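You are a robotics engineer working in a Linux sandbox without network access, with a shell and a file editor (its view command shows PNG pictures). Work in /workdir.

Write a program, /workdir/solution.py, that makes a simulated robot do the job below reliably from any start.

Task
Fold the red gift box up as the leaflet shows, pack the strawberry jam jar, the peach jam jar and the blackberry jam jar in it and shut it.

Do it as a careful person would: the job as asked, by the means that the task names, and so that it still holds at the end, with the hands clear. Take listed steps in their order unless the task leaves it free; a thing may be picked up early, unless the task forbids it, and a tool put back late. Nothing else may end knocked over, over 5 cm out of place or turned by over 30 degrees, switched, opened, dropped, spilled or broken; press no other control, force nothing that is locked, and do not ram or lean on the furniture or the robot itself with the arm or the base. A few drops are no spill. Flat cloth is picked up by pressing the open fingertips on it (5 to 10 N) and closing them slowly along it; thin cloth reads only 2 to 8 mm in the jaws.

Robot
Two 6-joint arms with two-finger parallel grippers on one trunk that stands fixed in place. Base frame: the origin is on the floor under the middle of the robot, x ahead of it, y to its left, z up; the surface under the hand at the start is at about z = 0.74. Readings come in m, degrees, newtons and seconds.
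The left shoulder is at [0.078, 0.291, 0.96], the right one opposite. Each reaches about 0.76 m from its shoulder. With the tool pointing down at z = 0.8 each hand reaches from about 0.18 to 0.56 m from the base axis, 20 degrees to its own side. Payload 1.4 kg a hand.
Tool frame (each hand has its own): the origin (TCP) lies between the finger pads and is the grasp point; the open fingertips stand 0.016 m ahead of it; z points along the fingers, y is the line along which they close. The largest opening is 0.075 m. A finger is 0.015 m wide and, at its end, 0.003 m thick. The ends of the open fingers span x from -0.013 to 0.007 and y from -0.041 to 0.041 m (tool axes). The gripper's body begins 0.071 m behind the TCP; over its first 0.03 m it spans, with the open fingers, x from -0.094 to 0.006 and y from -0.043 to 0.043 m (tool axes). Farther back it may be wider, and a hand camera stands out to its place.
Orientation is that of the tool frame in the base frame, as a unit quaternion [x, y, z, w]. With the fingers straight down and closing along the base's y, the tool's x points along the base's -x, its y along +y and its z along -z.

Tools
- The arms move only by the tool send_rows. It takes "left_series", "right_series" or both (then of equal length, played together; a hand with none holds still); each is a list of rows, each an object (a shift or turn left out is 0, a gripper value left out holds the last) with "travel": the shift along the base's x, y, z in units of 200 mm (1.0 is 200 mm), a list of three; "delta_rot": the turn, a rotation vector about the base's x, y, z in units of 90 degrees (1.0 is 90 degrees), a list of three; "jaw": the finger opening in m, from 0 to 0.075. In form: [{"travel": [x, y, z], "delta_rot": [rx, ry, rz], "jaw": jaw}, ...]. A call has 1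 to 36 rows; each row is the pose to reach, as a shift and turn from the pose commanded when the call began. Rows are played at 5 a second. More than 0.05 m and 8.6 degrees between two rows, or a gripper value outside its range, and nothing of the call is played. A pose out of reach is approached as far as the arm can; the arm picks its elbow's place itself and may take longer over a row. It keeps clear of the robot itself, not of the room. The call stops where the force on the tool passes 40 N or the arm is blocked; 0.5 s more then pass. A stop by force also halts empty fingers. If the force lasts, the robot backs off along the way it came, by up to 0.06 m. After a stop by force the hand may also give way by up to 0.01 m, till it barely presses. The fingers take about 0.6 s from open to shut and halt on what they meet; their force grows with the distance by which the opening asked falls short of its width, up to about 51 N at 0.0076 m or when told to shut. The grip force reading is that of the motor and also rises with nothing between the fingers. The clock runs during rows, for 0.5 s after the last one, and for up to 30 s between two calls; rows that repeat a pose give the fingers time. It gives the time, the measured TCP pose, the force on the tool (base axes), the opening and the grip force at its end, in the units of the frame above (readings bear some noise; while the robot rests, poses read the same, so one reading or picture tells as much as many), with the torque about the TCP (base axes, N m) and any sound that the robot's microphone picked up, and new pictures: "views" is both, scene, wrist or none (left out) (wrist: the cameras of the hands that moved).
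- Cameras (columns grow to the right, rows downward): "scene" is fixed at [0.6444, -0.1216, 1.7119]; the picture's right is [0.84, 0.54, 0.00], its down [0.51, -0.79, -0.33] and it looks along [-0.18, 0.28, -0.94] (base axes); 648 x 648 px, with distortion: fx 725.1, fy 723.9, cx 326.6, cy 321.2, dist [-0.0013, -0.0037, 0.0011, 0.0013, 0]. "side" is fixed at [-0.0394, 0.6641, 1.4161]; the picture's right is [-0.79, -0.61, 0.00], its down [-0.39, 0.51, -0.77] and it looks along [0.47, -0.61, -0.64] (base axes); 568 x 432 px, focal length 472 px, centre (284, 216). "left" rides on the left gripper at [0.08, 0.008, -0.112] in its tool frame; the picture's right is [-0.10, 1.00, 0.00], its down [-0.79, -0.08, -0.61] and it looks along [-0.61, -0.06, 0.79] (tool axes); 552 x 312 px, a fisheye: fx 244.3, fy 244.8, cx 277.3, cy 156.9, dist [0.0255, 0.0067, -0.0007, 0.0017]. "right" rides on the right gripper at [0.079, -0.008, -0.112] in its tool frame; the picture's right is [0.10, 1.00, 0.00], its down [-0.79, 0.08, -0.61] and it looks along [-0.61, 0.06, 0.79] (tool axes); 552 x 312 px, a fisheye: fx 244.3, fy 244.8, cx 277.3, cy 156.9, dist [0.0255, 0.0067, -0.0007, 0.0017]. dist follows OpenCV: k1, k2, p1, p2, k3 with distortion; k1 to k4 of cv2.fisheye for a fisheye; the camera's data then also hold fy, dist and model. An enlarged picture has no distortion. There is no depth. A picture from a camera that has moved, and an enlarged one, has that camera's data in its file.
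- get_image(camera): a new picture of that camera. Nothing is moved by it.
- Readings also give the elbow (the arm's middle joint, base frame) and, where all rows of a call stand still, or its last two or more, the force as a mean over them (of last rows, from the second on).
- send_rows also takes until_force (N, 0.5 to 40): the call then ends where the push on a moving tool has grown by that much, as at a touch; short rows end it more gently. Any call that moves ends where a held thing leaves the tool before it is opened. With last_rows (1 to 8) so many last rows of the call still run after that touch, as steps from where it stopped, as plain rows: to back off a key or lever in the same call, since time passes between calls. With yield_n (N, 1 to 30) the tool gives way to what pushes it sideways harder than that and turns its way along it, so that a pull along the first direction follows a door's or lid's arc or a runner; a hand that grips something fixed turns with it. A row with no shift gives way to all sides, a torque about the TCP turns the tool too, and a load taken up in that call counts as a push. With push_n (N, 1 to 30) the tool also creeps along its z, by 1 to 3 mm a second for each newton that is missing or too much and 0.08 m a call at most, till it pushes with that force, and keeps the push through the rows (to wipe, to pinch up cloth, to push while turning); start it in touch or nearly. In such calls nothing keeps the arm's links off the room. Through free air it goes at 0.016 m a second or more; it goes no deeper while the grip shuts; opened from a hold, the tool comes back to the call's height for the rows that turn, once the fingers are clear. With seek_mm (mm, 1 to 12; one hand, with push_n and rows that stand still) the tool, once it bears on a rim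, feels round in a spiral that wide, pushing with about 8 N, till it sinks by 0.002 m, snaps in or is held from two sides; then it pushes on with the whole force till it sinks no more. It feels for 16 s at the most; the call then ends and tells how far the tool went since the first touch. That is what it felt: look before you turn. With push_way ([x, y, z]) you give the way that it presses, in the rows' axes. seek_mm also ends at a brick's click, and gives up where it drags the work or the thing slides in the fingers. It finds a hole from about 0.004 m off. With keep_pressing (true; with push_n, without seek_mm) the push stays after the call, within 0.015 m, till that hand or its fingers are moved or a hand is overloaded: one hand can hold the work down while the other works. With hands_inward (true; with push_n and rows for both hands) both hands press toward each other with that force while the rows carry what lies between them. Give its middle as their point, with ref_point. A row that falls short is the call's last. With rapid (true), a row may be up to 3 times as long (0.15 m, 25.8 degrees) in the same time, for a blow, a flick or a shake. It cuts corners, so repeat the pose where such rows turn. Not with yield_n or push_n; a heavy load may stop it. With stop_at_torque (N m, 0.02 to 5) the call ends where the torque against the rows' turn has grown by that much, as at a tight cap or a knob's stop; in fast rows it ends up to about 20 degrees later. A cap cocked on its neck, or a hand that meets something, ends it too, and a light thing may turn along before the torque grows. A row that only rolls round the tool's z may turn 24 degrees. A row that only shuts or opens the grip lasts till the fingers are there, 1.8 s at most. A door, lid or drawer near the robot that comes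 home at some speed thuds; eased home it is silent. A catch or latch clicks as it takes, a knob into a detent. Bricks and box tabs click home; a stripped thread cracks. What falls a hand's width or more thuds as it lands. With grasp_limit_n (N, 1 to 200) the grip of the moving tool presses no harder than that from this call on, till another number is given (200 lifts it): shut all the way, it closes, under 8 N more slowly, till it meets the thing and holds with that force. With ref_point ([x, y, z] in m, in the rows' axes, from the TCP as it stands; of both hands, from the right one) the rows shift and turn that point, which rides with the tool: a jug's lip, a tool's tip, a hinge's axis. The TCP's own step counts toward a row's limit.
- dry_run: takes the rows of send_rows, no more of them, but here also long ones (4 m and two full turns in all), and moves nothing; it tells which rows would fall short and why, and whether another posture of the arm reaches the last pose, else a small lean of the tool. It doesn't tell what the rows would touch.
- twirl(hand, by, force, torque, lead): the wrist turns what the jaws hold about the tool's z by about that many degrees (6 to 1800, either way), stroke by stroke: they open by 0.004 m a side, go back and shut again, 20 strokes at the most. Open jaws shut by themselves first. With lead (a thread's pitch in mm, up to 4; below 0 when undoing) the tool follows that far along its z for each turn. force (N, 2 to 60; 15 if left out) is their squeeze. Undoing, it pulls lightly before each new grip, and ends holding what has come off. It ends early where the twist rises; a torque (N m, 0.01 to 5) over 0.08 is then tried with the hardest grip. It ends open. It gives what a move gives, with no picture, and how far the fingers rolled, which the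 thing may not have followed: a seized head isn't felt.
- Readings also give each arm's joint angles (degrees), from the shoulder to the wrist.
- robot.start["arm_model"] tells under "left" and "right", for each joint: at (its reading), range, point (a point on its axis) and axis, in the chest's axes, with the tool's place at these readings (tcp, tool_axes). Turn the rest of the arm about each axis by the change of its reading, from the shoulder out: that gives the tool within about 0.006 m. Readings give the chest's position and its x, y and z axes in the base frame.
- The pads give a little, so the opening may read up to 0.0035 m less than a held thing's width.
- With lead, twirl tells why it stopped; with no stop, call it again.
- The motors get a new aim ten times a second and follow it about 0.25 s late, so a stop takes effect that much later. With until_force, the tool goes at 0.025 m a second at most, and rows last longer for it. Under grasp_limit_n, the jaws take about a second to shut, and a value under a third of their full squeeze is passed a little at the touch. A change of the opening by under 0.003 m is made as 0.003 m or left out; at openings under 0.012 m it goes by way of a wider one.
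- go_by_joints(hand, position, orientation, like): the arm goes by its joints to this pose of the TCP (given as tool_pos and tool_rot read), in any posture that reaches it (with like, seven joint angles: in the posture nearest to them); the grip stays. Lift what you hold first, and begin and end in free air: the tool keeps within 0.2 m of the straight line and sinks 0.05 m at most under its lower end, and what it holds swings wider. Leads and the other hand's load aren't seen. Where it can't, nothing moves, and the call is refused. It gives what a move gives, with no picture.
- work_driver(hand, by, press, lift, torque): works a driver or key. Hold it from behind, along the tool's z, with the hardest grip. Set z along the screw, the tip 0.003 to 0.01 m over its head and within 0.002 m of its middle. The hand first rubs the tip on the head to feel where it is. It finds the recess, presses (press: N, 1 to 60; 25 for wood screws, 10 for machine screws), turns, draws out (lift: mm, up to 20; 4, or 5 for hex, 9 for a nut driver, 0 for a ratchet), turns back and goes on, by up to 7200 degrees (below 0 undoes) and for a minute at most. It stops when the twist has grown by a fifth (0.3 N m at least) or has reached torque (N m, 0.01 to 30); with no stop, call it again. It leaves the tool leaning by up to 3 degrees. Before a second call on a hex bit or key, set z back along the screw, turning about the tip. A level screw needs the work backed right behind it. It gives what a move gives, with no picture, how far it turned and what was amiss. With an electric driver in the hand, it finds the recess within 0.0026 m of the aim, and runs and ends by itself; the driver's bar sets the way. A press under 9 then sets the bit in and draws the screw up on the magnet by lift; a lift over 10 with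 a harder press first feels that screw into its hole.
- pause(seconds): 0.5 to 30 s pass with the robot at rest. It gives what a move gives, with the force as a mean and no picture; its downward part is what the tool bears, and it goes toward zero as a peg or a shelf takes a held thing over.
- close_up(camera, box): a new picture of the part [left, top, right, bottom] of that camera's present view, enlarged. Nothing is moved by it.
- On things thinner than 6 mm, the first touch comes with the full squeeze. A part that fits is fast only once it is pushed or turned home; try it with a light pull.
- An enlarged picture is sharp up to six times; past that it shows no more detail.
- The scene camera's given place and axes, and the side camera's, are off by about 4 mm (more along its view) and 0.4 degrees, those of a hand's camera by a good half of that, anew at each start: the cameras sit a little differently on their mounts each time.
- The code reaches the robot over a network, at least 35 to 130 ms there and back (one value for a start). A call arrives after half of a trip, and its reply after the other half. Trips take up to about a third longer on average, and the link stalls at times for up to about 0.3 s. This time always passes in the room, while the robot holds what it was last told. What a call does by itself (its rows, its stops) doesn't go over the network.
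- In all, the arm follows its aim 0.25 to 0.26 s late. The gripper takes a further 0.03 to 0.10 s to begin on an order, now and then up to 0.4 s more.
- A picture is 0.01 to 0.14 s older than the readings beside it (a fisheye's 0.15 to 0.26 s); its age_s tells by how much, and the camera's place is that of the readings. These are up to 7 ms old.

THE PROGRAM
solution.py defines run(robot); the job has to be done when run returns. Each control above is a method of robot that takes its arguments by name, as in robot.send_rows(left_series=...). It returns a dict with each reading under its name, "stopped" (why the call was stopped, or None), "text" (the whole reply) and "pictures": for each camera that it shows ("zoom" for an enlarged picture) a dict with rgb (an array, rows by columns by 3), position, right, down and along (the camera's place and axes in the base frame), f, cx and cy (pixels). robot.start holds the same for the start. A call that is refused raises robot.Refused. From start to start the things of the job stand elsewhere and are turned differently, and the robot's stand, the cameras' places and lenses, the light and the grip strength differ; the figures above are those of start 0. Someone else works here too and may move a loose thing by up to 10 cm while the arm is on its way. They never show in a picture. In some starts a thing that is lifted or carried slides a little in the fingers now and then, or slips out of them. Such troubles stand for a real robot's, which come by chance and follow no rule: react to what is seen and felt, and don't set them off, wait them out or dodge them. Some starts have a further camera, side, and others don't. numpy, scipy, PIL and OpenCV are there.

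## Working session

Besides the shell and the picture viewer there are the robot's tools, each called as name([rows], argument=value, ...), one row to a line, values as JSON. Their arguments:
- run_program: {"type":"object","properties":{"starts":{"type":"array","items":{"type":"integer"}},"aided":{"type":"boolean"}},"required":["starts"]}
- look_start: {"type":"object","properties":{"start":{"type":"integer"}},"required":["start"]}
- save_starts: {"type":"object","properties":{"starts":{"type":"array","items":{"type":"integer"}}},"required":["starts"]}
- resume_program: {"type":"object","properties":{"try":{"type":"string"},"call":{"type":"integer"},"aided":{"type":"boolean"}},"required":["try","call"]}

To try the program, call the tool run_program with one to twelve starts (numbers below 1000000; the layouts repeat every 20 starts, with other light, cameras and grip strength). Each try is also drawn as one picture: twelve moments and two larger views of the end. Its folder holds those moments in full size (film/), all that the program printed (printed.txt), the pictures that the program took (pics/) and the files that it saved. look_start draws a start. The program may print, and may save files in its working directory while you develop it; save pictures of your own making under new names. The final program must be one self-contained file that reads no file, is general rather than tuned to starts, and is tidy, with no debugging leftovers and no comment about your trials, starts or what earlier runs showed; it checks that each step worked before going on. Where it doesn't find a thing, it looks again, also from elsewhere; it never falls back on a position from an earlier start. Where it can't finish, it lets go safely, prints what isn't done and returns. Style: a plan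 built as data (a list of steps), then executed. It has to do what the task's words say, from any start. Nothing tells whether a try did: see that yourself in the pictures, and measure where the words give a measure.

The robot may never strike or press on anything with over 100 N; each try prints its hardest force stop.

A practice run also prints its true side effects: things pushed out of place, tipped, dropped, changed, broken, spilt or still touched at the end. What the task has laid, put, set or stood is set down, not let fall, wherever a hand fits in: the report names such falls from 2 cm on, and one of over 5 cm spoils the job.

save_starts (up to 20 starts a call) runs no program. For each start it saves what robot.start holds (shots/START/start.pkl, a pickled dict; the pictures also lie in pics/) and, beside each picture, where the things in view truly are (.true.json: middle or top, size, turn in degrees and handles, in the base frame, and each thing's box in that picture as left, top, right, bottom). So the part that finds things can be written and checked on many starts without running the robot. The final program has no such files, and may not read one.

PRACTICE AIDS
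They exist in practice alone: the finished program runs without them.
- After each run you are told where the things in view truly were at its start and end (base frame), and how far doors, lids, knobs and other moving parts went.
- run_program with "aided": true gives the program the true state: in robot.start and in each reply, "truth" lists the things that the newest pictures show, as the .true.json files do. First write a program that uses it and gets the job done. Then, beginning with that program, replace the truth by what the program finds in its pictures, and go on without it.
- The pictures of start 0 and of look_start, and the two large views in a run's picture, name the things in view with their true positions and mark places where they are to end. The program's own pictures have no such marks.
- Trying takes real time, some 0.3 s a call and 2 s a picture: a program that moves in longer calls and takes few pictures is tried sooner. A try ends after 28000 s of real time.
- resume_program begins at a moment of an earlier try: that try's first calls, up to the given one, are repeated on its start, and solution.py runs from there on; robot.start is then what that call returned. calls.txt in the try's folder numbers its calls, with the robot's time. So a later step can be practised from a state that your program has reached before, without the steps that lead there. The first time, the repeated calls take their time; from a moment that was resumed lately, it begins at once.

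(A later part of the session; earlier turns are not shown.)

```bash
cd /workdir; cat dev/lib.py dev/box.py dev/arm.py
```

```text
import numpy as np, cv2, pickle
from scipy.spatial.transform import Rotation as Rot
from scipy.optimize import least_squares
np.set_printoptions(precision=4,suppress=True,linewidth=200)
TABLE=0.74
def unit(v):
    v=np.asarray(v,float); return v/np.linalg.norm(v)
def rot(axis,deg):
    a=np.radians(deg); x,y,z=axis
    K=np.array([[0,-z,y],[z,0,-x],[-y,x,0.]])
    return np.eye(3)+np.sin(a)*K+(1-np.cos(a))*K@K
def pose(R=np.eye(3),p=(0,0,0)):
    T=np.eye(4); T[:3,:3]=R; T[:3,3]=p; return T
def apply(T,X):
    return np.asarray(X,float)@T[:3,:3].T+T[:3,3]
inv=np.linalg.inv
def rvec(R): return Rot.from_matrix(R).as_rotvec()
def rmat(v): return Rot.from_rotvec(v).as_matrix()
class Chain:
    def __init__(s,start,side):
        m=start['arm_model'][side]; k=[0,1,3,4,5,6]
        C=np.array(start['chest axes']).T; c=np.array(start['chest position'])
        s.q0=np.array(m['at'])[k]; s.lim=np.array(m['range'])[k]
        s.pt=np.array(m['point'])[k]@C.T+c; s.ax=np.array([unit(C@a) for a in np.array(m['axis'])[k]])
        s.T0=pose(Rot.from_matrix(C@np.array(m['tool_axes']).T).as_matrix(),C@m['tcp']+c)
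    def fk(s,q,full=False):
        R=np.eye(3); p=np.zeros(3); P=[];A=[]
        for pt,ax,d in zip(s.pt,s.ax,q-s.q0):
            P.append(R@pt+p); A.append(R@ax)
            Q=rot(ax,d); p=p+R@(pt-Q@pt); R=R@Q
        T=pose(R,p)@s.T0
        return (T,np.array(P),np.array(A)) if full else T
    def jac(s,q):
        T,P,A=s.fk(q,True)
        return T,np.vstack([np.cross(A,T[:3,3]-P).T,A.T])
    def ik(s,G,q=None,n=40):
        q=np.array(s.q0 if q is None else q,float)
        W=np.array([1,1,1,.2,.2,.2])
        for _ in range(n):
            T,J=s.jac(q); e=np.r_[G[:3,3]-T[:3,3],rvec(G[:3,:3]@T[:3,:3].T)]*W
            if np.linalg.norm(e)<2e-5: break
            J=J*W[:,None]; d=np.degrees(np.linalg.solve(J.T@J+1e-5*np.eye(6),J.T@e))
            q=np.clip(q+d*min(1,25/max(abs(d))),s.lim[:,0],s.lim[:,1])
        return q,np.linalg.norm(e)
    def posture(s,G):
        """closed-form joint angles for a tool pose; None out of reach"""
        up=np.array([0,0,1.]); r0=np.cross(s.ax[1],up); r0*=np.sign(r0@(s.pt[3]-s.pt[0])); n0=np.cross(up,r0); z0=s.T0[:3,2]
        W0=s.pt[5]+s.ax[5]*((s.pt[4]-s.pt[5])@s.ax[5]); W=apply(G@inv(s.T0),W0); z=G[:3,2]
        plane=lambda v,r:complex(v@r,-v[2])
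        r=unit((W-s.pt[0])*[1,1,0]); n=np.cross(up,r)
        a,b,w=(plane(v,r0) for v in (s.pt[2]-s.pt[1],s.pt[3]-s.pt[2],W0-s.pt[3]))
        hand=plane(z,r)/abs(plane(z,r))*abs(w); D=plane(W-s.pt[0],r)-plane(s.pt[1]-s.pt[0],r0)-hand
        k=(abs(a)**2+abs(D)**2-abs(b)**2)/(2*abs(a)*abs(D))
        if abs(k)>=1: return None
        A=D/abs(D)*abs(a)*np.exp(-1j*np.arccos(k)); t=np.angle([A/a,(D-A)/b,hand/w])
        d=np.degrees([np.arctan2(r@n0,r@r0),t[0],t[1]-t[0],t[2]-t[1],np.arcsin(z0@n0)-np.arcsin(np.clip(z@n,-1,1)),0])
        sign=np.sign((s.ax*[up,n0,n0,n0,np.cross(W0-s.pt[3],n0)*-1,z0]).sum(1)); d*=sign
        X=s.fk(s.q0+d)[:3,:3].T@G[:3,:3]; d[5]=sign[5]*np.degrees(np.arctan2(X[1,0],X[0,0]))
        mid=s.lim.mean(1); return (s.q0+d-mid+180)%360-180+mid
    def margin(s,q): return -99 if q is None else min((q-s.lim[:,0]).min(),(s.lim[:,1]-q).min())
def tool(z,x):
    z=unit(z); x=unit(np.asarray(x,float)-z*(z@x)); return np.c_[x,np.cross(z,x),z]
def readT(r,side): return pose(Rot.from_quat(r[side+'_tool_rot']).as_matrix(),r[side+'_tool_pos'])
def readq(r,side): return np.array(r[side+'_joint angles'])[[0,1,3,4,5,6]]
def camT(p): return pose(Rot.from_matrix(np.c_[p['right'],p['down'],p['along']]).as_matrix(),p['position'])
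def project(p,X,T=None):
    T=camT(p) if T is None else T
    d=(np.atleast_2d(X)-T[:3,3])@T[:3,:3]; k=p.get('dist')
    if p.get('model')=='fisheye':
        r=np.hypot(d[:,0],d[:,1])+1e-12; t=np.arctan2(r,d[:,2]); t2=t*t
        xy=d[:,:2]*(t*(1+t2*(k[0]+t2*(k[1]+t2*(k[2]+t2*k[3]))))/r)[:,None]
    else:
        xy=d[:,:2]/np.maximum(d[:,2:],1e-3)
        if k is not None:
            x,y=xy.T; r2=np.minimum(x*x+y*y,2); g=1+r2*(k[0]+r2*k[1])
            xy=np.c_[x*g+2*k[2]*x*y+k[3]*(r2+2*x*x),y*g+k[2]*(r2+2*y*y)+2*k[3]*x*y]
    return xy*[p['f'],p.get('fy',p['f'])]+[p['cx'],p['cy']]
HALF=np.array([(0,245.2),(52.4,245.2),(61.3,243.6),(68.3,238.8),(73,231.8),(74.6,223),(74.6,194.6),(80,194.4),(80,187.2),(127.9,170.2),(127.9,145.2),(120,134.5),(112,125.5),(103.5,117.8),(95.5,112.2),(87,108.6),(80,107.2),(80,104.7),(87.6,104.6),(87.8,102.2),(104.6,101.1),(129.4,86.5),(129.4,53.9),(125.4,49.8),(88,49.8),(88,47),(90.7,46.8),(96,47.8),(149.3,47.8),(149.3,43.7),(155.7,43.7),(211,40.7),(211,10),(214,8.2),(214,-8.2),(211,-10),(211,-40.7),(155.7,-43.7),(149.3,-43.7),(149.3,-47.8),(96,-47.8),(90.7,-46.8),(88,-47),(88,-49.8),(125.4,-49.8),(129.4,-53.9),(129.4,-86.5),(104.6,-101.1),(87.8,-102.2),(87.6,-104.2),(11,-104.2),(9.3,-99),(5.4,-95),(0,-93.4)])/1000
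OUT=np.vstack([HALF,(HALF*[-1,1])[-2:0:-1]])
def boxT(truth):
    b=[t for t in truth if t['name']=='red gift box'][0]
    return pose(rot((0,0,1),b['yaw']),[b['centre'][0],b['centre'][1],TABLE])
def angles(truth):
    return {t['name'][13:]:t['now'] for t in truth if 'now' in t}
def between(A,B,t):
    return pose(rmat(t*rvec(B[:3,:3]@A[:3,:3].T))@A[:3,:3],A[:3,3]+t*(B[:3,3]-A[:3,3]))
def steps(A,B,v=0.03,w=7):
    n=int(np.ceil(max(np.linalg.norm(B[:3,3]-A[:3,3])/v,np.degrees(np.linalg.norm(rvec(B[:3,:3]@A[:3,:3].T)))/w,1e-6)))
    return [between(A,B,(i+1)/n) for i in range(n)]
def row(C,T,jaw=None):
    r={'travel':list((T[:3,3]-C[:3,3])/0.2),'delta_rot':list(rvec(T[:3,:3]@C[:3,:3].T)/(np.pi/2))}
    if jaw is not None: r['jaw']=float(jaw)
    return r
def strip(r): return {k:v for k,v in r.items() if k!='pictures'}
def outline_samples(step=0.004,z=0.0012):
    P=[];D=[]
    for a,b in zip(OUT,np.roll(OUT,-1,0)):
        L=np.linalg.norm(b-a)
        if L<0.007: continue
        n=max(1,int((L-0.003)/step))
        for t in (np.arange(n)+0.5)/n:
            X=a+(b-a)*(0.0015+t*(L-0.003))/L
            if 0.044<abs(X[1])<0.052 and 0.085<abs(X[0])<0.131: continue
            P.append([*X,z]); D.append([*(b-a)/L,0])
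    return np.array(P),np.array(D)
def twist(x): return pose(rmat(x[3:6]),x[:3])
def gauss_newton(f,x,scale,prior,n=5,x0=0):
    x=np.array(x,float); prior=np.asarray(prior,float)
    for _ in range(n):
        r=f(x); J=np.array([(f(x+d)-r)/1e-5 for d in np.eye(len(x))*1e-5]).T
        w=1/(1+(r/scale)**2)/scale**2
        H=J.T@(J*w[:,None])+np.diag(prior**-2)
        x=x-np.linalg.solve(H,J.T@(w*r)+(x-x0)/prior**2)
    return x,f(x),inv(H)
def gravity(T,P,A):
    c=np.array([(P[1]+P[2])/2,(P[2]+P[3])/2,(P[3]+P[4])/2,P[5],apply(T,[-0.035,0,-0.11])]); m=np.array([1.47,0.98,0.47,0.4,0.7])*9.81
    out=np.zeros(6)
    for j in range(1,6):
        s=(m[j-1:,None]*(c[j-1:]-P[j])).sum(0); out[j]=A[j][1]*s[0]-A[j][0]*s[1]
    return out
def both(half): return half+[(-x,y) for x,y in half[::-1] if x]
def ends(half): return half+[(x,-y) for x,y in half[::-1]]
EAR=[(87.4,49.8),(125.4,49.8),(129.4,53.9),(129.4,86.5),(104.6,101.1),(87.4,102.2)]
# name: parent, a point of the crease, its axis, outline in the flat blank (mm)
PANELS={'base':(None,(0,0),(1,0),both([(90.7,-46.6),(90.7,46.6)])),
 'front':('base',(0,-46.6),(-1,0),both([(0,-93.4),(5.4,-95),(9.3,-99),(11,-104.2),(87.5,-104.2),(87.5,-46.6)])),
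 'back':('base',(0,46.6),(1,0),both([(87.5,46.6),(87.5,104.4)])),
 'lid':('back',(0,104.4),(1,0),both([(80,104.4),(80,194.6)])),
 'tuck':('lid',(0,194.6),(1,0),both([(74.6,194.6),(74.6,223),(73,231.8),(68.3,238.8),(61.3,243.6),(52.4,245.2)]))}
for e,s in (('L',-1),('R',1)):
    for n,parent,x,outline in (('ear_f','front',87.4,[(x,-y) for x,y in EAR]),('ear_b','back',87.4,EAR),
        ('wing','lid',79.4,[(79.4,107.2),(87,108.6),(95.5,112.2),(103.5,117.8),(112,125.5),(120,134.5),(127.9,145.2),(127.9,170.2),(79.4,187.3)]),
        ('outer','base',90.7,ends([(90.7,46.8),(96,47.8),(149.2,47.8)])),('top','outer'+e,149.2,ends([(149.2,43.7),(155.7,43.7)])),
        ('inner','top'+e,155.7,ends([(155.7,43.7),(211,40.7),(211,10),(214,8.2)]))):
        PANELS[n+e]=(parent,(s*x,0),(0,-s),[(s*a,b) for a,b in outline])
def frames(ang,B=np.eye(4)):
    F={}
    for n,(parent,p,ax,_) in PANELS.items():
        R=rot((*ax,0),ang.get(n,0)); p=np.array([*p,1.5])/1000
        F[n]=F.get(parent,B)@pose(R,p-R@p)
    return F
def polygon(n): return np.array([(*p,1.5) for p in PANELS[n][3]])/1000
TN={'front wall':'front','back wall':'back','lid':'lid','tuck flap':'tuck'}
for e,w in (('L','left'),('R','right')):
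    TN.update({f'{w} front ear':'ear_f'+e,f'{w} back ear':'ear_b'+e,f'{w} lid wing':'wing'+e,f'{w} outer wall':'outer'+e,f'{w} wall top':'top'+e,f'{w} inner wall':'inner'+e})
def line(*pts,step=6):
    return np.vstack([np.linspace(a,b,int(np.linalg.norm(np.subtract(b,a))/step)+2) for a,b in zip(pts,pts[1:])])
def hand_points(gap):
    g=gap*500; P=[]
    for s in (-1,1):
        for prof in ([(16,0),(-15,0),(-32,2),(-50,4),(-68,4)],[(16,2.5),(-10,7),(-32,18),(-50,27),(-68,27)]):
            back=[-6,-38 if prof[1][0]==-15 else -32,-55,-94,-94]
            for t in np.linspace(0,1,7):
                P.append(line(*[(6+t*(b-6),s*(g+w),z) for (z,w),b in zip(prof,back)]))
    for z in (-64,-86): P.append(line((6,44,z),(6,-44,z),(-94,-44,z),(-94,44,z),(6,44,z)))
    for a in np.arange(0,6.28,0.5): P.append(line((-44+29*np.cos(a),29*np.sin(a),-86),(-44+29*np.cos(a),29*np.sin(a),-200),step=12))
    P.append(line((-15,0,-123),(75,0,-123)))
    P.append(np.array([(85+x,y,-121+z) for x,z in ((15,0),(-15,0),(0,15),(0,-15)) for y in (-19,0,19)]))
    return np.vstack(P)/1000
def clearance(X,ang,B,skip=()):
    out={'table':(X[:,2]-TABLE).min()}
    for n,T in frames(ang,B).items():
        if n in skip: continue
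        Y=apply(inv(T),X); poly=polygon(n)[:,:2]; a=poly; d=np.roll(poly,-1,0)-a; v=Y[:,None,:2]-a
        t=np.clip((v*d).sum(2)/(d*d).sum(1),0,1); e=np.linalg.norm(v-t[...,None]*d,axis=2).min(1)
        inside=(((v[...,1]>0)!=(v[...,1]>d[:,1]))&(v[...,0]<d[:,0]*v[...,1]/np.where(d[:,1]==0,1e-9,d[:,1]))).sum(1)%2==1
        out[n]=np.hypot(np.where(inside,0,e),Y[:,2]-0.0015).min()-0.0015
    return out
PRIOR=np.r_[[.008]*3,[.02]*3,[.035]*6,np.radians([.08,.1,.8,.8,.8]),np.radians([.15]*6),[.002]*3,[.015]*3]
KP=np.array([80,80,80,10,10,10.])
TIP=np.array([0,0,0.016]); FREE=np.zeros(6)
class Arm:
    def __init__(s,start,side):
        s.side=side; s.ch=Chain(start,side); s.cal=np.zeros(len(PRIOR)); s.cmd=readT(start,side); s.q=readq(start,side); s.dir=np.zeros(6)
        s.mount=inv(s.cmd)@camT(start['pictures'][side]); s.jaw=0.075; s.W=FREE; s.goal=s.q.copy(); s.bias=np.zeros(6)
    def true(s,q,d=None,cal=None,W=FREE):
        c=s.cal if cal is None else cal; d=s.dir if d is None else d
        g=gravity(*s.ch.fk(q,True))-[0,8,5,0,0,0]
        if W.any(): g=g-s.ch.jac(q)[1].T@W
        T=s.ch.fk(q+np.degrees(c[6:12]+np.r_[0,c[12:17]*g[1:]]+c[17:23]*d))
        o=pose(p=s.ch.pt[0])
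        return o@twist(c[:6])@inv(o)@T@twist(c[23:29])
    def solve(s,G,q,d=None,W=FREE):
        for _ in range(3):
            q,e=s.ch.ik(G@inv(s.true(q,d,W=W))@s.ch.fk(q),q)
        return q,e
    def band(s,q,tau=0):
        g=abs(gravity(*s.ch.fk(q,True))-tau)
        return np.array([.35,.1,.1,.43,.54,.68])+g*[0,.125,.185,.78,.9,.7]
    def command(s,q,d,W):
        tau=s.ch.jac(q)[1].T@W
        return s.ch.fk(q+d*s.band(q,tau)+s.bias+np.degrees(tau/KP))
    def plan(s,poses):
        q=s.goal; d=s.dir.copy(); out=[]
        for G,W in poses:
            n,e=s.solve(G,q,d,W)
            if e>1e-3: print('IK miss',s.side,e,n); raise SystemError('ik')
            d=np.clip(d+(n-q)/0.12,-1,1); q=n
            out.append((s.command(q,d,W),q,d,W))
        return out
    def update(s,r):
        s.q=s.ch.ik(readT(r,s.side),readq(r,s.side),4)[0]
    @property
    def T(s): return s.true(s.q,W=s.W)
    @property
    def aim(s): return s.true(s.goal,W=s.W)
def at(tip,R,pt=TIP): return pose(R,np.asarray(tip)-R@pt)
def lean(toward,tilt,cam):
    h=unit([toward[0],toward[1],0]); Q=rot(np.cross(h,(0,0,1)),tilt)
    return Q@tool((0,0,-1),[cam[0],cam[1],0])
class Ctl:
    def __init__(s,robot,start):
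        s.moved=[]; s.robot=robot; s.arm={h:Arm(start,h) for h in ('left','right')}; s.last=robot.start
    def travel(s,h,G,jaw={},**kw):
        a=s.arm[h]; q=a.ch.posture(G); assert a.ch.margin(q)>0,q
        q=a.solve(G,q)[0]; n=int(abs(q-a.goal).max()/5)+1; a.bias=np.zeros(6)
        return s.move({h:[a.true(a.goal+(q-a.goal)*(i+1)/n) for i in range(n-1)]+[G]},jaw,v=0.04,w=7.5,**kw)
    def servo(s,h,n=5,tol=0.0008):
        a=s.arm[h]
        for k in range(n):
            e=a.goal-a.q; D=inv(a.aim)@a.T
            if np.linalg.norm(apply(D,TIP)-TIP)<tol and np.linalg.norm(rvec(D[:3,:3]))<tol/0.12: break
            off=abs(e)>0.06; same=e*a.dir>0
            a.bias=np.clip(a.bias+e*(off&same),-1,1); a.dir=np.where(off,np.sign(e),a.dir)
            s.play({h:[(a.command(a.goal,a.dir,a.W),a.goal,a.dir,a.W)]*2})
    def move(s,paths,jaw={},v=0.02,w=5,settle=2,**kw):
        P={}
        for h,path in paths.items():
            a=s.arm[h]; T=a.aim; seq=[]; W0=a.W
            for G in path:
                G,W=G if isinstance(G,tuple) else (G,FREE)
                S=steps(T,G,v,w); S+=[G]*(int(np.linalg.norm((W-W0)[:3])/2.5)-len(S))
                seq+=[(X,W0+(W-W0)*(i+1)/len(S)) for i,X in enumerate(S)]; T=G; W0=W
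            P[h]=seq
        n=max(map(len,P.values()))+settle
        P={h:s.arm[h].plan(seq+[seq[-1]]*(n-len(seq))) for h,seq in P.items()}
        for h in jaw: s.arm[h].jaw=jaw[h]
        return s.play(P,**kw)
    def play(s,P,**kw):
        rows={h:[] for h in P}; C={h:s.arm[h].cmd for h in P}
        for now in zip(*P.values()):
            k=max(len(steps(C[h],x[0],0.045,8)) for h,x in zip(P,now))
            for h,x in zip(P,now):
                rows[h]+=[(between(C[h],x[0],(j+1)/k),*x[1:]) for j in range(k)]; C[h]=x[0]
        P=rows; n=len(P[h])
        for i in range(0,n,36):
            r=s.robot.send_rows(**{h+'_series':[row(s.arm[h].cmd,T,s.arm[h].jaw) for T,*_ in P[h][i:i+36]] for h in P},**kw)
            for h in P:
                a=s.arm[h]; a.cmd,a.goal,a.dir,a.W=P[h][i:i+36][-1]
            for a in s.arm.values(): a.update(r)
            odd=[k for k in r if 'out of reach' in k]
            if r['stopped'] or odd: print('ODD',r['stopped'],[r[k] for k in odd]); raise SystemError('odd')
        s.last=r; s.moved=list(P)
        return r
```

```bash
cd /workdir; cat dev/head.py dev/prim.py dev/push.py
```

```text
class S: pass
def setup(robot):
    global c,L,R,rb
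    rb=robot; c=Ctl(robot,pickle.load(open('/workdir/shots/10/start.pkl','rb'))); cal=pickle.load(open('/workdir/dev/cal10.pkl','rb'))
    for h in cal: c.arm[h].cal=cal[h]
    L,R=c.arm['left'],c.arm['right']; S.ang={n:0 for n in PANELS}; S.k=0; S.B=None
    if robot.start['clock']>0:
        import os; f=key(robot.start); f=f if os.path.exists(f) else '/workdir/dev/state/%.1f.pkl'%robot.start['clock']
        st=pickle.load(open(f,'rb'))
        for h in c.arm: c.arm[h].__dict__.update(st[h])
        S.ang=st['ang']; S.B=st['B']
    else: see(robot.start['truth']); S.B=S.now
def key(r): return '/workdir/dev/state/%.1f_%.0f.pkl'%(r['clock'],sum(r['left_joint angles'])+sum(r['right_joint angles']))
def mark(n=''):
    r=rb.pause(seconds=0.5); c.last=r
    for a in c.arm.values(): a.update(r)
    st={h:{k:v for k,v in a.__dict__.items() if k!='ch'} for h,a in c.arm.items()}; st.update(ang=S.ang,B=S.B)
    pickle.dump(st,open(key(r),'wb')); print('MARK',n,'clock',r['clock'])
def see(t):
    S.ang.update({TN[k]:v for k,v in angles(t).items()})
    b=[x for x in t if x['name']=='red gift box']
    if b: S.now=boxT(t); S.z=(round((b[0]['centre'][2]-TABLE)*1e3),b[0]['tilt'])
def P(x,y,z,o,F=None,pt=TIP):
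    T=at(apply(S.B,np.array([x,y,z])/1000),S.B[:3,:3]@o,pt)
    if F is None: return T
    F=S.B[:3,:3]@np.array(F,float); return T,np.r_[F,np.cross(T[:3,:3]@pt,F)]
def rep(n,pic=None,pt=TIP,sync=False):
    r=c.last; old=dict(S.ang)
    for cam in (pic or '').split():
        r2=rb.get_image(camera=cam); cv2.imwrite(f'p{S.k:02d}_{n}_{cam}.png',r2['pictures'][cam]['rgb'][:,:,::-1]); see(r2['truth'])
    if not pic: see(r['truth'])
    S.k+=1; D=inv(S.B)@S.now; i=lambda v:','.join('%.0f'%x for x in v)
    print(n,*[f"{h[0]}({i(apply(inv(S.now)@c.arm[h].T,pt if h==c.moved[0] else TIP)*1e3)}) F({i(S.B[:3,:3].T@r[h+'_wrist_force'])}) g{r[h+'_finger_gap']*1e3:.1f}" for h in c.moved],*[f'{k}={v:.1f}' for k,v in S.ang.items() if abs(v-old.get(k,0))>0.4],'box',i([*D[:2,3]*1e3,np.degrees(np.arctan2(D[1,0],D[0,0])),*S.z]),r.get('sound') or r.get('heard') or '')
    if sync: S.B=S.now
def zoom(n,h,pt,half=26):
    p=rb.start['pictures'].get(h) or pickle.load(open('/workdir/shots/10/start.pkl','rb'))['pictures'][h]; u=project(p,pt,c.arm[h].mount)[0]
    if hasattr(rb,'close_up'):
        z=rb.close_up(camera=h,box=[int(u[0]-half),int(u[1]-half),int(u[0]+half),int(u[1]+half)])['pictures']['zoom']
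        cv2.imwrite(f'z{S.k:02d}_{n}.png',z['rgb'][:,:,::-1])
def check(h,G,gap,ang=None,skip=()):
    a=c.arm[h]; G=G[0] if isinstance(G,tuple) else G; q=a.ch.posture(G); e=a.ch.margin(q)<0
    d=clearance(apply(G,hand_points(gap)),S.ang if ang is None else ang,S.B,skip)
    print('  check',h,q is not None and q.round(),'MISS' if e>1e-3 else '',{k:round(v*1e3) for k,v in d.items() if v<0.012},'xmin %.2f'%apply(G,hand_points(gap))[:,0].min())

from scipy.spatial.distance import cdist
def body(h,G,gap):
    a=c.arm[h]; q=a.ch.posture(G)
    if q is None: return None
    T,J,A=a.ch.fk(q,True); H=apply(G,hand_points(gap)[::2]); K=np.vstack([np.linspace(u,v,8) for u,v in zip([J[1],J[2],J[3],J[4]],[J[2],J[3],J[4],J[5]])])
    return np.vstack([H,K]),np.r_[np.zeros(len(H)),np.full(len(K),0.04)],q
def audit(h,path,gap,other=None,angs=None,skip=()):
    o='left' if h=='right' else 'right'; O=body(o,c.arm[o].aim if other is None else other[0],c.arm[o].jaw if other is None else other[1]); w={}
    for i,G in enumerate(path):
        G=G[0] if isinstance(G,tuple) else G; g=gap[i] if np.ndim(gap) else gap; b=body(h,G,g)
        if b is None: print('  check',h,i,'unreachable'); continue
        X,r,q=b; d=clearance(X[r==0],{**S.ang,**(angs[i] if angs else {})},S.B,skip); d['joints']=c.arm[h].ch.margin(q)/1e3
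        d['arms']=(cdist(X,O[0])-r[:,None]-O[1]).min(); d['mount']=(np.hypot(np.maximum(X[:,0]-0.15,0),np.maximum(X[:,2]-0.93,0))-r)[:-32].min()
        for k,v in d.items():
            if v<w.get(k,(1,))[0]: w[k]=(v,i)
    print('  check',h,{k:(round(v*1e3),i) for k,(v,i) in w.items() if v<0.008 or k in('arms','joints','mount')})
def run(robot):
    setup(robot)
    try: main()
    except SystemError: print('ABORT')
def fpt(o,d,gap,out=0):
    """tool point at the tip of the finger that lies toward box direction d"""
    return np.array([0,np.sign(o[:,1]@[d[0],d[1],0])*(gap/2+out),0.016])
def local(h,pt,panel):
    return (apply(inv(frames(S.ang,S.now)[panel])@c.arm[h].T,pt)*1e3).round(1)
def Q(h,xy,out,cam,gap,roll,panel,squeeze=10,press=15,w=3,l0=-3.2,pics=False):
    """finger 1's pad at xy; finger 2 toward out"""
    a=c.arm[h]; o=lambda ln:lean(out,ln,cam); inn=-np.array(out); pt=fpt(o(0),inn,gap); Fz=(0,0,-press)
    z=lambda n:pics and zoom(n,h,fpt(o(0),out,c.last[h+'_finger_gap']),18)
    c.move({h:[P(*xy,8,o(l0),pt=pt)]},jaw={h:gap},v=0.02); c.servo(h)
    G=P(*xy,4,o(l0),pt=pt)
    c.move({h:[G,(G,P(*xy,4,o(l0),Fz,pt*[1,l0>-1,1])[1])]},v=0.002); rep('press',pt=pt); z('press')
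    c.move({h:[(a.aim,a.W)]},jaw={h:0},settle=4,grasp_limit_n=7)
    c.move({h:[(a.aim,a.W)]},jaw={h:0},settle=2,grasp_limit_n=squeeze)
    pt=fpt(o(0),inn,c.last[h+'_finger_gap']); rep('squeeze',pt=pt); xy=apply(inv(S.B)@a.T,pt)[:2]*1e3; z('sq')
    for r in roll:
        g=c.last[h+'_finger_gap']
        c.move({h:[P(*xy,4+2*np.sin(np.radians(r)),o(r),Fz,pt)]},w=w); rep(f"roll{r} S{c.last[h+'_grasp_force']}",pt=pt); z(f'r{r}')
        if c.last[h+'_finger_gap']<g-0.008: break
    pt=fpt(o(0),inn,0.075)
    c.move({h:[P(*xy,8,o(r),pt=pt)]},jaw={h:0.075},settle=4,v=0.003); rep('open',pt=pt,sync=True)
    return o,pt,xy
def hold(h,xy,toward,tilt,cam,gap=0.05,press=15,via=80):
    o=lean(toward,tilt,cam); z=4+6*np.sin(np.radians(tilt))
    c.travel(h,P(*xy,via,o),{h:gap}); c.move({h:[P(*xy,z+4,o)]}); c.move({h:[P(*xy,z,o),P(*xy,z,o,(0,0,-press))]},v=0.003)
def on(panel,xyz,ang):
    T=frames({**S.ang,**ang})[panel]; return apply(T,np.array(xyz)/1000)*1e3,T[:3,2]
def face(panel,ang):
    """hinge point, direction along the panel (away from hinge), inner normal: box frame, mm"""
    _,p,ax,_=PANELS[panel]; T=frames({**S.ang,**ang})[panel]
    return apply(T,np.array([*p,1.5])/1000)*1e3,T[:3,:3]@np.cross((0,0,1),(*ax,0)),T[:3,2]
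def hook(e,u,n,o,lap):
    """fingertip place that bears on a panel with edge e; o tool axes"""
    d=-o[:,2]; k=np.cross(u,n); d=unit(d-k*(d@k))
    return e-1.5*n-lap*(d if d@n>0 else u)
def up(h,dz,jaw=None,**kw):
    a=c.arm[h]; c.move({h:[pose(a.aim[:3,:3],a.aim[:3,3]+[0,0,dz])]},jaw={h:jaw} if jaw is not None else {},**kw)
def drag(h,x,y,yaw,cam=(-1,0),px=-80,press=10):
    o=lean((1,0),0,cam); F=(0,0,-press); B0=S.B; B1=pose(rot((0,0,1),yaw),(x,y,TABLE))
    c.travel(h,P(px,0,70,o),{h:0.075}); c.move({h:[P(px,0,8,o)]}); c.move({h:[P(px,0,3,o),P(px,0,3,o,F)]},v=0.003); rep('dragpress')
    path=[]
    for S.B in steps(B0,B1,0.012,4): path.append(P(px,0,3,o,F))
    for i in range(0,len(path),8): c.move({h:path[i:i+8]}); rep('dragged')
    c.move({h:[P(px,0,3,o)]}); up(h,0.07); rep('lifted','scene',sync=True)
def park(h):
    s=1 if h=='left' else -1; c.travel(h,pose(lean((1,0),0,(-1,0)),(0.3,s*0.42,0.97)))
LEN={'front':57.6,'tuck':50.6,'innerL':55.3,'innerR':55.3}
def total(panel,ang): return ang.get(panel,0)+total(PANELS[panel][0],ang) if panel else 0
class Grip:
    """a pinch on a flap: s along the crease (box axis), r from it; upright is the hand when the flap stands"""
    def __init__(g,h,panel,s,upright): g.h,g.panel,g.s,g.r,g.up=h,panel,s,LEN[panel]-7,upright; g.ax=np.array([*PANELS[panel][2],0.])
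    def __call__(g,ang,F=None,r=None,theta=None,off=0):
        A={**{k:0 for k in S.ang},**ang}; p,u,n=face(g.panel,A); th=total(g.panel,A) if theta is None else theta
        return P(*(p+abs(g.ax)*g.s+u*(g.r if r is None else r)+n*off),rot(g.ax,th-90)@g.up,F,np.zeros(3))
    def take(g,rest,theta=40,gap=0.02):
        h=g.h; L=LEN[g.panel]; A={g.panel:rest}; G=g(A,theta=theta,off=1.3); back=G@pose(p=(0,0,-0.045))
        c.travel(h,pose(back[:3,:3],back[:3,3]+[0,0,0.03]),{h:gap},grasp_limit_n=200); c.move({h:[back,G@pose(p=(0,0,-0.035))]}); c.servo(h); c.move({h:[G]},v=0.008); rep('straddle')
        c.move({h:[g({g.panel:theta-3},theta=theta)]},jaw={h:0.012},v=0.005); rep('lifted')
        c.move({h:[g({g.panel:theta})]},jaw={h:0},grasp_limit_n=30,settle=5); rep('pinch')
    def carry(g,ang,x,y,yaw,dz=0.003):
        B0=S.B; B1=pose(rot((0,0,1),yaw),(x,y,TABLE)); path=[]
        for B in [B0]+steps(B0,B1,0.015,5): S.B=pose(p=(0,0,dz))@B; path.append(g(ang))
        S.B=B1; c.move({g.h:path+[g(ang)]}); rep('carried')
    def release(g,ang,gap=0.02,by=0.05):
        h=g.h; c.move({h:[g(ang)]}); c.move({h:[g(ang)]},jaw={h:gap},grasp_limit_n=200,settle=3); c.move({h:[g(ang)@pose(p=(0,0,-by))]}); rep('released','scene',sync=True)
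MIDDLE=np.array([0,0.045]); GYRATION=0.135
EDGES=[((s*x/1000,y/1000),(s*nx,ny)) for s in (-1,1) for x,y,nx,ny in ((185,-42.1,0,1),(185,42.1,0,-1),(211,22,-1,0),(211,-22,-1,0),(129.4,-66,-1,0),(129.4,66,-1,0),
    (74.6,207,-1,0),(100,180.1,-0.33,-0.94),(30,245.2,0,-1),(10,245.2,0,-1),(28,-104.2,0,1),(55,-104.2,0,1),(82,-104.2,0,1))]
def turn(v,a): return np.stack([v[...,0]*np.cos(a)-v[...,1]*np.sin(a),v[...,0]*np.sin(a)+v[...,1]*np.cos(a)],-1)
def push_table(step=0.015,n=12):
    rows=[]
    for p,nrm in EDGES:
        for off in (0,):
            d=turn(np.array(nrm,float),np.radians(off)); r=p-MIDDLE; w=(r[0]*d[1]-r[1]*d[0])/GYRATION**2
            k=step/np.linalg.norm(d+w*np.array([-r[1],r[0]])); v=(d-w*np.array([-MIDDLE[1],MIDDLE[0]]))*k; a=w*k*np.arange(n+1)
            xy=np.vstack([[0,0],np.cumsum(turn(v,(a[:-1]+a[1:])/2),0)]); rows.append((p,nrm,np.c_[xy,a]))
    return [np.array(x) for x in zip(*rows)]
PUSH_AT,PUSH_WAY,PUSH_MOVE=push_table()
def plan_pushes(now,goal,blank_ok,finger_ok,depth=4,beam=40):
    cost=lambda s:np.hypot(np.linalg.norm(s[...,:2]-goal[:2],axis=-1),(s[...,2]-goal[2])*0.15)
    floor=min(0,blank_ok(now))-0.002; states=np.array([now]); plans=[[]]; best=(cost(states)[0],[])
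    for level in range(depth):
        s=states[:,None,None]; N=np.concatenate([s[...,:2]+turn(PUSH_MOVE[None,...,:2],s[...,2]),s[...,2:]+PUSH_MOVE[None,...,2:]],-1)
        ok=np.logical_and.accumulate((blank_ok(N)>floor)&finger_ok(N[...,:2]+turn((PUSH_AT-0.015*PUSH_WAY)[None,:,None],N[...,2])),-1)
        C=np.where(ok,cost(N),9); C[...,0]=9; keep=[]; seen=set()
        for i in zip(*np.unravel_index(np.argsort(C,None)[:2000],C.shape)):
            cell=tuple((N[i]/[0.025,0.025,0.15]).round())
            if C[i]<9 and cell not in seen and len(keep)<beam: seen.add(cell); keep.append(i)
        if not keep: break
        states=np.array([N[i] for i in keep]); plans=[plans[i[0]]+[i[1:]] for i in keep]
        if C[keep[0]]+0.008*(level+1)<best[0]: best=(C[keep[0]]+0.008*(level+1),plans[0])
    return best
def flat(B): return np.array([*B[:2,3],np.arctan2(B[1,0],B[0,0])])
def lift(s): return pose(rot((0,0,1),np.degrees(s[2])),(*s[:2],TABLE))
def push(h,i,n,press=3):
    p,d=PUSH_AT[i]*1e3,PUSH_WAY[i]; B0=S.B; ch=c.arm[h].ch; F=(0,0,-press)
    def path(o):
        out=[]
        for m in PUSH_MOVE[i][:n+1]: S.B=B0@pose(rot((0,0,1),np.degrees(m[2])),(*m[:2],0)); out.append(P(*(p-3*d),0.5,o))
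        S.B=B0; return out
    o=max((lean(d,0,(s*d[1],-s*d[0])) for s in (1,-1)),key=lambda o:min(ch.margin(ch.posture(G)) for G in path(o)))
    c.travel(h,P(*(p-12*d),50,o),{h:0},grasp_limit_n=10); c.move({h:[P(*(p-12*d),5,o)]}); c.move({h:[P(*(p-12*d),0.5,o)]},v=0.003); rep('down')
    c.move({h:path(o)},v=0.008,settle=3); S.B=B0@pose(rot((0,0,1),np.degrees(PUSH_MOVE[i][n][2])),(*PUSH_MOVE[i][n][:2],0)); rep('pushed')
    c.move({h:[P(*(p-8*d),3,o),P(*(p-8*d),50,o)]}); rep('lifted','scene',sync=True)
def shove(h,x,y,yaw):
    HULL=OUT[cv2.convexHull(OUT.astype('f4'),returnPoints=False)[:,0]]
    def blank_ok(N):
        X=N[...,None,:2]+turn(HULL,N[...,None,2]); return np.min([0.61-X[...,0].max(-1),X[...,1].min(-1)+0.15,N[...,0]-0.28],0)
    finger_ok=lambda X:(X[...,0]>0.23)&(np.linalg.norm(X-[0.06,0.3],axis=-1)<0.48)
    for k in range(7):
        e,plan=plan_pushes(flat(S.B),np.array([x,y,np.radians(yaw)]),blank_ok,finger_ok); print('check plan',flat(S.B),round(e,3),[(PUSH_AT[i],n) for i,n in plan])
        if not plan: break
        push(h,*plan[0])
```

```bash
cd /workdir; cat dev/e13.py dev/e14.py dev/e15.py dev/dry.py dev/mk.sh; cat runs/043*/printed.txt; ls runs | tail -5; ls runs/043_start10; tail -20 runs/043_start10/calls.txt | cut -c1-250
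```

```text
def main():
    h='left'; out=(0,-1); cam=(-1,0)
    park('right'); shove(h,0.375,0.22,-5); mark()
    c.travel(h,P(-25,-75,60,lean(out,0,cam)))
    o,pt,xy=Q(h,(-25,-42),out,cam,0.068,(12,27,42,55),'front',l0=-3.2)
    mark()
    c.move({h:[P(-25,-60,50,o(30),pt=pt)]})
    o=lambda l,psi=25:rot((-1,0,0),l)@lean((1,0),psi,cam)
    def grip(a,r=35,z=1.5,F=None,rel=90,pt=TIP):
        p,n=on('front',(-25,-46.6-r,z),{'front':a}); return P(*p,o(a-rel),F,pt)
    c.move({h:[P(-25,-115,60,o(-30)),grip(40,62),grip(40)]},jaw={h:0.03},v=0.01); rep('straddle')
    c.move({h:[grip(40)]},jaw={h:0},grasp_limit_n=30,settle=5); rep('pinch','left',sync=True); mark()
    for a0,a in ((45,70),(75,100),(105,125),(130,145)):
        c.move({h:[grip(b,F=(0,0,-6)) for b in np.arange(a0,a+1,5)]},w=4); rep(f'to{a}',sync=True)
    mark()
    for g,rel in ((0.008,100),(0.014,112),(0.02,125),(0.03,145)):
        pt=fpt(o(0),out,g); c.move({h:[grip(148,z=0,pt=pt,rel=rel,F=(0,0,-5))]},jaw={h:g},grasp_limit_n=200); rep('opened',pt=pt)
    for a in (155,160,165):
        c.move({h:[grip(a,z=0,rel=a,pt=pt,F=(0,0,-6))]},v=0.002,settle=3); rep(f'push{a}',pt=pt)
    c.move({h:[grip(a,z=0,rel=a,pt=pt,r=40) for a in (150,130,120,110)]+[grip(100,z=0,rel=100,pt=pt,r=70)]},jaw={h:0.05}); up(h,0.05); rep('free','scene'); mark()
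def main():
    h='left'; cam=(-1,0)
    g=Grip(h,'front',30,lean((1,0),25,cam)); c.move({h:[P(-25,-60,70,lean((0,-1),30,cam))]}); g.take(S.ang['front'])
    for a0,a1 in ((40,70),(70,100),(100,125),(125,146)):
        c.move({h:[g({'front':a},(0,0,-4)) for a in np.linspace(a0,a1,7)]},w=4); rep(f'to{a1}')
    c.move({h:[g({'front':a}) for a in range(135,79,-5)]},w=4); rep('back')
    g.carry({'front':82},0.385,0.16,-24); g.release({'front':84}); mark()
    c.travel(h,P(30,215,70,lean((0,1),0,cam)))
    o,pt,xy=Q(h,(30,190),(0,1),cam,0.062,(55,),'tuck')
    c.move({h:[P(30,200,50,o(30),pt=pt)]}); rep('up',sync=True)
    hold('right',(172,12),(0,1),42,(0,-1),0.03,16); rep('hold'); mark()
    g=Grip(h,'tuck',25,lean((1,0),40,cam)); g.take(S.ang['tuck'])
    A=lambda a:{'back':a,'lid':np.interp(a,[0,15,100,143],[0,11,9,0]),'tuck':np.interp(a,[0,15,60,100,143],[40,30,30,12,8])}
    for a0,a1 in ((0,20),(20,50),(50,80),(80,102)):
        c.move({h:[g(A(a)) for a in np.linspace(a0,a1,8)]},w=4); rep(f'to{a1}')
    mark(); c.move({h:[g(A(104),(0,0,-5))]}); rep('bear')
    a=R.aim; c.move({'right':[a,a@pose(p=(0,0,-0.08))]}); park('right'); c.moved=[h]; rep('alone')
    for a0,a1 in ((104,115),(115,125),(125,135),(135,143),(143,150)):
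        c.move({h:[g(A(a),(0,0,-4)) for a in np.linspace(a0,a1,6)]},w=4); rep(f'to{a1}')
    c.move({h:[g(A(a)) for a in np.linspace(143,105,6)]+[g({'back':82,'tuck':25})]},w=4); rep('back','scene'); mark()
    g.carry({'back':82,'tuck':25},0.37,0.12,-85); g.release({'back':82,'tuck':25}); mark()
def main():
    h='left'; cam=(-1,0)
    c.travel(h,P(30,215,70,lean((0,1),0,cam)))
    o,pt,xy=Q(h,(30,190),(0,1),cam,0.062,(55,),'tuck')
    c.move({h:[P(30,200,50,o(30),pt=pt)]}); rep('up',sync=True)
    hold('right',(172,12),(0,1),40,(0,-1),0.03,11); rep('hold'); mark()
    g=Grip(h,'tuck',25,lean((1,0),40,cam)); g.take(S.ang['tuck'])
    A=lambda a:{'back':a,'lid':np.interp(a,[0,15,100,143],[0,11,9,0]),'tuck':np.interp(a,[0,15,60,100,143],[40,30,30,12,8])}
    for a0,a1 in ((0,20),(20,50),(50,80),(80,102)):
        c.move({h:[g(A(a)) for a in np.linspace(a0,a1,8)]},w=4); rep(f'to{a1}')
    mark(); c.move({h:[g(A(104),(0,0,-5))]}); rep('bear')
    a=R.aim; c.move({'right':[a,a@pose(p=(0,0,-0.08))]}); park('right'); c.moved=[h]; rep('alone')
    for a0,a1 in ((104,115),(115,125),(125,135),(135,143),(143,150)):
        c.move({h:[g(A(a),(0,0,-4)) for a in np.linspace(a0,a1,6)]},w=4); rep(f'to{a1}')
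    c.move({h:[g(A(a)) for a in np.linspace(143,105,6)]+[g({'back':82,'tuck':25})]},w=4); rep('back','scene'); mark()
    g.carry({'back':82,'tuck':25},0.37,0.12,-85); g.release({'back':82,'tuck':25}); mark()
# offline dry run of solution.py: ideal robot, catches IK and python errors.  usage: dry.py [clock]
import sys,os,pickle,numpy as np,io,contextlib
os.chdir('/tmp'); G={}; exec(open('/workdir/solution.py').read(),G)
st=pickle.load(open('/workdir/shots/10/start.pkl','rb')); st['truth']=[dict(name='red gift box',centre=[0.349,0.135,0.741],yaw=-94,tilt=0)]
if len(sys.argv)>1:
    import glob; st['clock']=float(sys.argv[1]); f=sorted(glob.glob('/workdir/dev/state/%s[._]*pkl'%sys.argv[1]),key=os.path.getmtime)[-1]; k0=G['key']; G['key']=lambda r:f if r['clock']>0 else '/tmp/dry.pkl'
else: G['key']=lambda r:'/tmp/dry.pkl'
from scipy.spatial.transform import Rotation as Rot
class Rb:
    start=st; Refused=Exception; n=0
    def r(s):
        r=dict(st,stopped=None,clock=-1.0,truth=[])
        G['S'].now=G['S'].B; G['S'].z=(0,0)
        for h,a in G['c'].arm.items():
            T=a.ch.fk(a.goal); r[h+'_tool_pos']=T[:3,3]; r[h+'_tool_rot']=Rot.from_matrix(T[:3,:3]).as_quat(); r[h+'_joint angles']=np.insert(a.goal,2,0)
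            if a.jaw>0: s.__dict__[h]=a.jaw
            r[h+'_finger_gap']=max(a.jaw,s.__dict__.get(h,0)-0.004 if s.__dict__.get(h,0)>0.055 else 0.002)
        return r
    def send_rows(s,**k): s.n+=1; return s.r()
    def pause(s,**k): return s.r()
    def get_image(s,camera): return dict(pictures={camera:st['pictures'][camera]},truth=[])
G['Arm'].update=lambda s,r:setattr(s,'q',s.goal)
HP=G['hand_points'](0.03)[::7]; play0=G['Ctl'].play
def play(s,P,**kw):
    w={}
    for h,seq in P.items():
        a=s.arm[h]; oth=s.arm['left' if h=='right' else 'right']; O=G['body'](oth.side,oth.aim,oth.jaw)
        for x in seq[::2]:
            T,J,A=a.ch.fk(x[1],True); X=np.vstack([G['apply'](T,HP),J[3:]]); r=np.r_[np.zeros(len(HP)),[.04]*3]
            d={'mount':(np.hypot(np.maximum(X[:,0]-0.155,0),np.maximum(X[:,2]-0.91,0))-r).min()*1e3-28,'joint':a.ch.margin(x[1])-5}
            if len(P)==1 and O is not None:
                b=G['body'](h,T,a.jaw)
                if b is not None: d['arms']=(G['cdist'](b[0],O[0])-b[1][:,None]-O[1]).min()*1e3-28
            for k,v in d.items():
                if v<min(0,w.get(h+k,0)): w[h+k]=round(v)
    if w: print('check tight before report',G['S'].k,w)
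    return play0(s,P,**kw)
G['Ctl'].play=play
o=io.StringIO(); rb=Rb()
try:
    with contextlib.redirect_stdout(o): G['run'](rb)
    if 'ABORT' in o.getvalue(): print('\n'.join(l[:100] for l in o.getvalue().split('\n')[-5:]))
    print('dry ok, calls',rb.n); print('\n'.join(l for l in o.getvalue().split('\n') if 'check' in l or 'ABORT' in l or 'IK' in l))
except BaseException as e:
    import traceback; print('\n'.join(o.getvalue().split('\n')[-4:])); print(traceback.format_exc()[-500:])
cd /workdir; cat dev/lib.py dev/box.py dev/arm.py dev/head.py dev/prim.py dev/push.py dev/$1.py > solution.py
press l(29,191,4) F(-6,-5,18) g61.4 wingL=0.5 wingR=0.8 box -0,0,0,2,0 
squeeze l(29,196,4) F(-5,-3,16) g48.5 box 2,4,0,2,0 
roll55 S7.5 l(27,194,5) F(-0,-1,17) g47.9 tuck=56.6 box 2,4,0,2,0 
open l(27,196,11) F(3,-1,-3) g74.6 tuck=24.8 box 2,4,0,2,0 
up l(28,234,67) F(-2,-2,-1) g74.6 box 0,0,0,2,0 
ODD stopped in row 8 (right hand): the arm was blocked (hand on something outside); the commanded pose is now the measured one []
ABORT
039_start10
040_start10
041_start10
042_start10
043_start10
calls.txt
film
film.png
printed.txt
solution.py
65 146.0 s send_rows
66 147.6 s send_rows
67 149.2 s send_rows
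68 149.3 s get_image
69 150.5 s pause
70 154.2 s send_rows
71 156.0 s send_rows
72 157.0 s send_rows
73 158.1 s send_rows
74 159.1 s send_rows
75 160.1 s send_rows
76 162.9 s send_rows
77 169.9 s send_rows
78 171.1 s send_rows
79 176.2 s send_rows
80 178.9 s send_rows
81 181.2 s send_rows
82 187.5 s send_rows
83 189.4 s send_rows
84 192.1 s send_rows
```

View /workdir/start0/pics/000_scene.png

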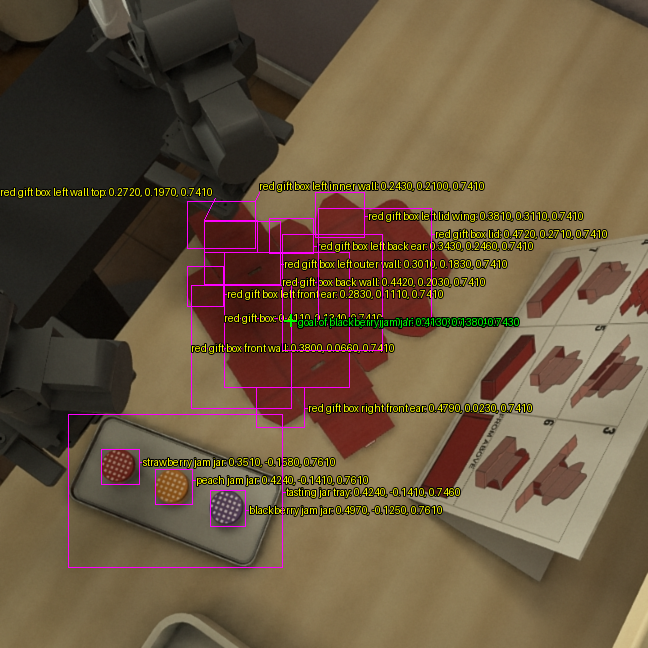

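```bash
cd /workdir; cat /tmp/off.py; cat /tmp/f4.py | head -50; cat runs/041*/printed.txt | tail -22;  cat runs/040*/printed.txt | tail -14
```

```text
import os; os.chdir('/tmp')
G={}; exec(open('/workdir/solution.py').read(),G); globals().update(G)
st=pickle.load(open('/workdir/shots/10/start.pkl','rb')); st['truth']=[dict(name='red gift box',centre=[0.349,0.135,0.741],yaw=-94,tilt=0)]
class Rb: start=st
setup(Rb()); globals().update(G)
def gap2(GL,GR,gl=0.003,gr=0.06):
    a=body('left',GL,gl); b=body('right',GR,gr)
    if a is None or b is None: return -99
    return round(1e3*(cdist(a[0],b[0])-a[1][:,None]-b[1]).min())
def mg(h,T): ch=c.arm[h].ch; return round(ch.margin(ch.posture(T)))
def cl(T,gap,ang,skip=()): return {k:round(v*1e3) for k,v in clearance(apply(T,hand_points(gap)),ang,S.B,skip).items() if v<0.008}
exec(open('/tmp/off.py').read())
import sys
rng=np.random.default_rng(int(sys.argv[1])); X0=float(sys.argv[2])
HPs=hand_points(0.03)[::9]
def one(h,T):
    ch=c.arm[h].ch; q=ch.posture(T)
    if q is None: return -99,None
    _,J,A=ch.fk(q,True); H=apply(T,HPs); X=np.vstack([H,J[3:]]); r=np.r_[np.zeros(len(H)),[.04]*3]
    m=(np.hypot(np.maximum(X[:,0]-0.155,0),np.maximum(X[:,2]-0.91,0))-r).min()*1e3
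    el=np.degrees(np.arccos(unit(J[2]-J[1])@unit(J[3]-J[2])))
    K=np.vstack([np.linspace(u,v,6) for u,v in zip(J[2:5],J[3:6])])
    return min(ch.margin(q),(m-25)/2,el-15),(np.vstack([H,K]),np.r_[np.zeros(len(H)),np.full(len(K),.04)])
A=lambda a:{'front':78,'back':a,'lid':np.interp(a,[0,15,100,143],[0,11,9,0]),'tuck':np.interp(a,[0,15,60,100,143],[40,30,30,12,8])}
def score(v,show=False):
    y,yaw,s,psi,hx,hy,az,t,caz=v; S.B=pose(rot((0,0,1),yaw),(X0,y,.74)); g=Grip('left','tuck',s,lean((1,0),psi,(-1,0)))
    Lp=[one('left',T) for T in [P(s,220,4,lean((0,1),0,(-1,0))),P(s,205,20,lean((0,1),55,(-1,0))),g({'tuck':40})@pose(p=(0,0,-.03))]+[g(A(a)) for a in (80,102,143)]]
    d=lambda a:(np.cos(np.radians(a)),np.sin(np.radians(a)))
    H=P(hx,hy,8,lean(d(az),t,d(az+180+caz))); Rp=[one('right',T) for T in (H,H@pose(p=(0,0,-.08)))]
    m=[x[0] for x in Lp+Rp]
    if min(m)<-50: return -99
    m+=[((cdist(a[1][0],b[1][0])-a[1][1][:,None]-b[1][1]).min()*1e3-25)/2 for a,b in ((Lp[3],Rp[0]),(Lp[4],Rp[0]),(Lp[4],Rp[1]))]
    Hp=apply(H,hand_points(0.04)[::3]); keep=('front','ear_fR','ear_bR','wingR','lid','back')
    k=clearance(Hp,A(102),S.B,[n for n in PANELS if n not in keep]); k.pop('table'); m+=[min(k.values())*1e3,(Hp[:,2].min()-.74)*1e3+15,(Hp[np.linalg.norm(Hp-H[:3,3],axis=1)>.06,2].min()-.74)*1e3-10]
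    if show: print(v.round(2),np.round(m))
    return min(m)
lo=np.array([0.14,-45,-60,10,110,5,45,15,-90]); hi=np.array([0.24,0,40,45,185,30,200,50,90])
from scipy.optimize import differential_evolution
r=differential_evolution(lambda v:-score(v),list(zip(lo,hi)),popsize=6,maxiter=60,seed=int(sys.argv[1]),polish=False,tol=0); print(X0,-r.fun); score(r.x,True)
alone l(11,81,177) F(-2,1,-1) g2.3 back=61.1 lid=8.3 tuck=38.4 box 1,-17,0,6,5 
to90 l(12,77,164) F(-3,4,2) g2.3 back=63.4 lid=10.4 tuck=54.9 outerR=1.0 box -3,-72,-1,2,1 
to105 l(10,51,162) F(-2,5,4) g2.3 back=69.5 lid=13.2 tuck=60.6 box 2,-79,0,1,0 
to125 l(10,15,147) F(0,4,4) g2.3 back=59.5 lid=51.1 tuck=41.8 box 1,-80,-1,1,0 
to135 l(11,-5,122) F(-1,5,4) g2.3 back=48.0 lid=86.1 tuck=18.7 box 1,-81,-1,1,0 
to143 l(11,-15,107) F(-0,4,4) g2.3 back=46.1 lid=98.8 tuck=9.9 box 0,-82,-1,1,0 
to150 l(10,-27,85) F(1,6,4) g2.3 lid=113.6 tuck=1.1 box 0,-82,0,1,0 
back l(12,74,176) F(4,-2,0) g2.3 back=35.9 lid=47.6 tuck=15.0 box -3,-17,-1,10,9 
MARK  clock 245.0
carried l(12,71,178) F(-1,1,2) g2.3 back=35.3 box 0,-11,-0,10,10 
released l(-21,65,214) F(2,0,-2) g20.5 back=35.8 lid=52.7 box 1,-17,-1,1,0 
MARK  clock 255.4
roll55 S8.1 l(9,194,5) F(-4,-0,16) g47.2 tuck=57.0 box 0,3,0,2,0 
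open l(8,196,11) F(2,-0,-2) g74.9 tuck=25.0 box 0,3,0,2,0 
up l(11,233,71) F(-1,0,-2) g74.9 box 0,0,0,2,0 
hold r(45,11,3) F(2,2,14) g39.9 box 0,0,0,1,0 
MARK  clock 191.5
straddle l(10,225,12) F(-1,1,2) g19.8 box 0,0,0,1,0 
lifted l(10,221,20) F(1,5,-3) g11.6 back=1.3 lid=1.0 box 0,0,0,1,0 
pinch l(10,217,23) F(1,5,-2) g2.3 back=0.2 tuck=37.7 box -0,1,0,1,0 
to20 l(11,192,93) F(5,5,-3) g2.3 back=20.1 lid=9.9 tuck=30.9 box -0,1,0,1,0 
to50 l(11,128,154) F(3,2,-1) g2.3 back=49.1 lid=11.0 tuck=30.4 box -0,1,0,2,0 
to72 l(11,63,174) F(-5,3,-4) g2.3 back=72.5 lid=10.0 box -0,1,0,2,0 
MARK  clock 216.7
ODD None ['row 5 (row 5: the arm would meet the other arm; short by 0.014 m and 1.0 degrees)']
ABORT
```

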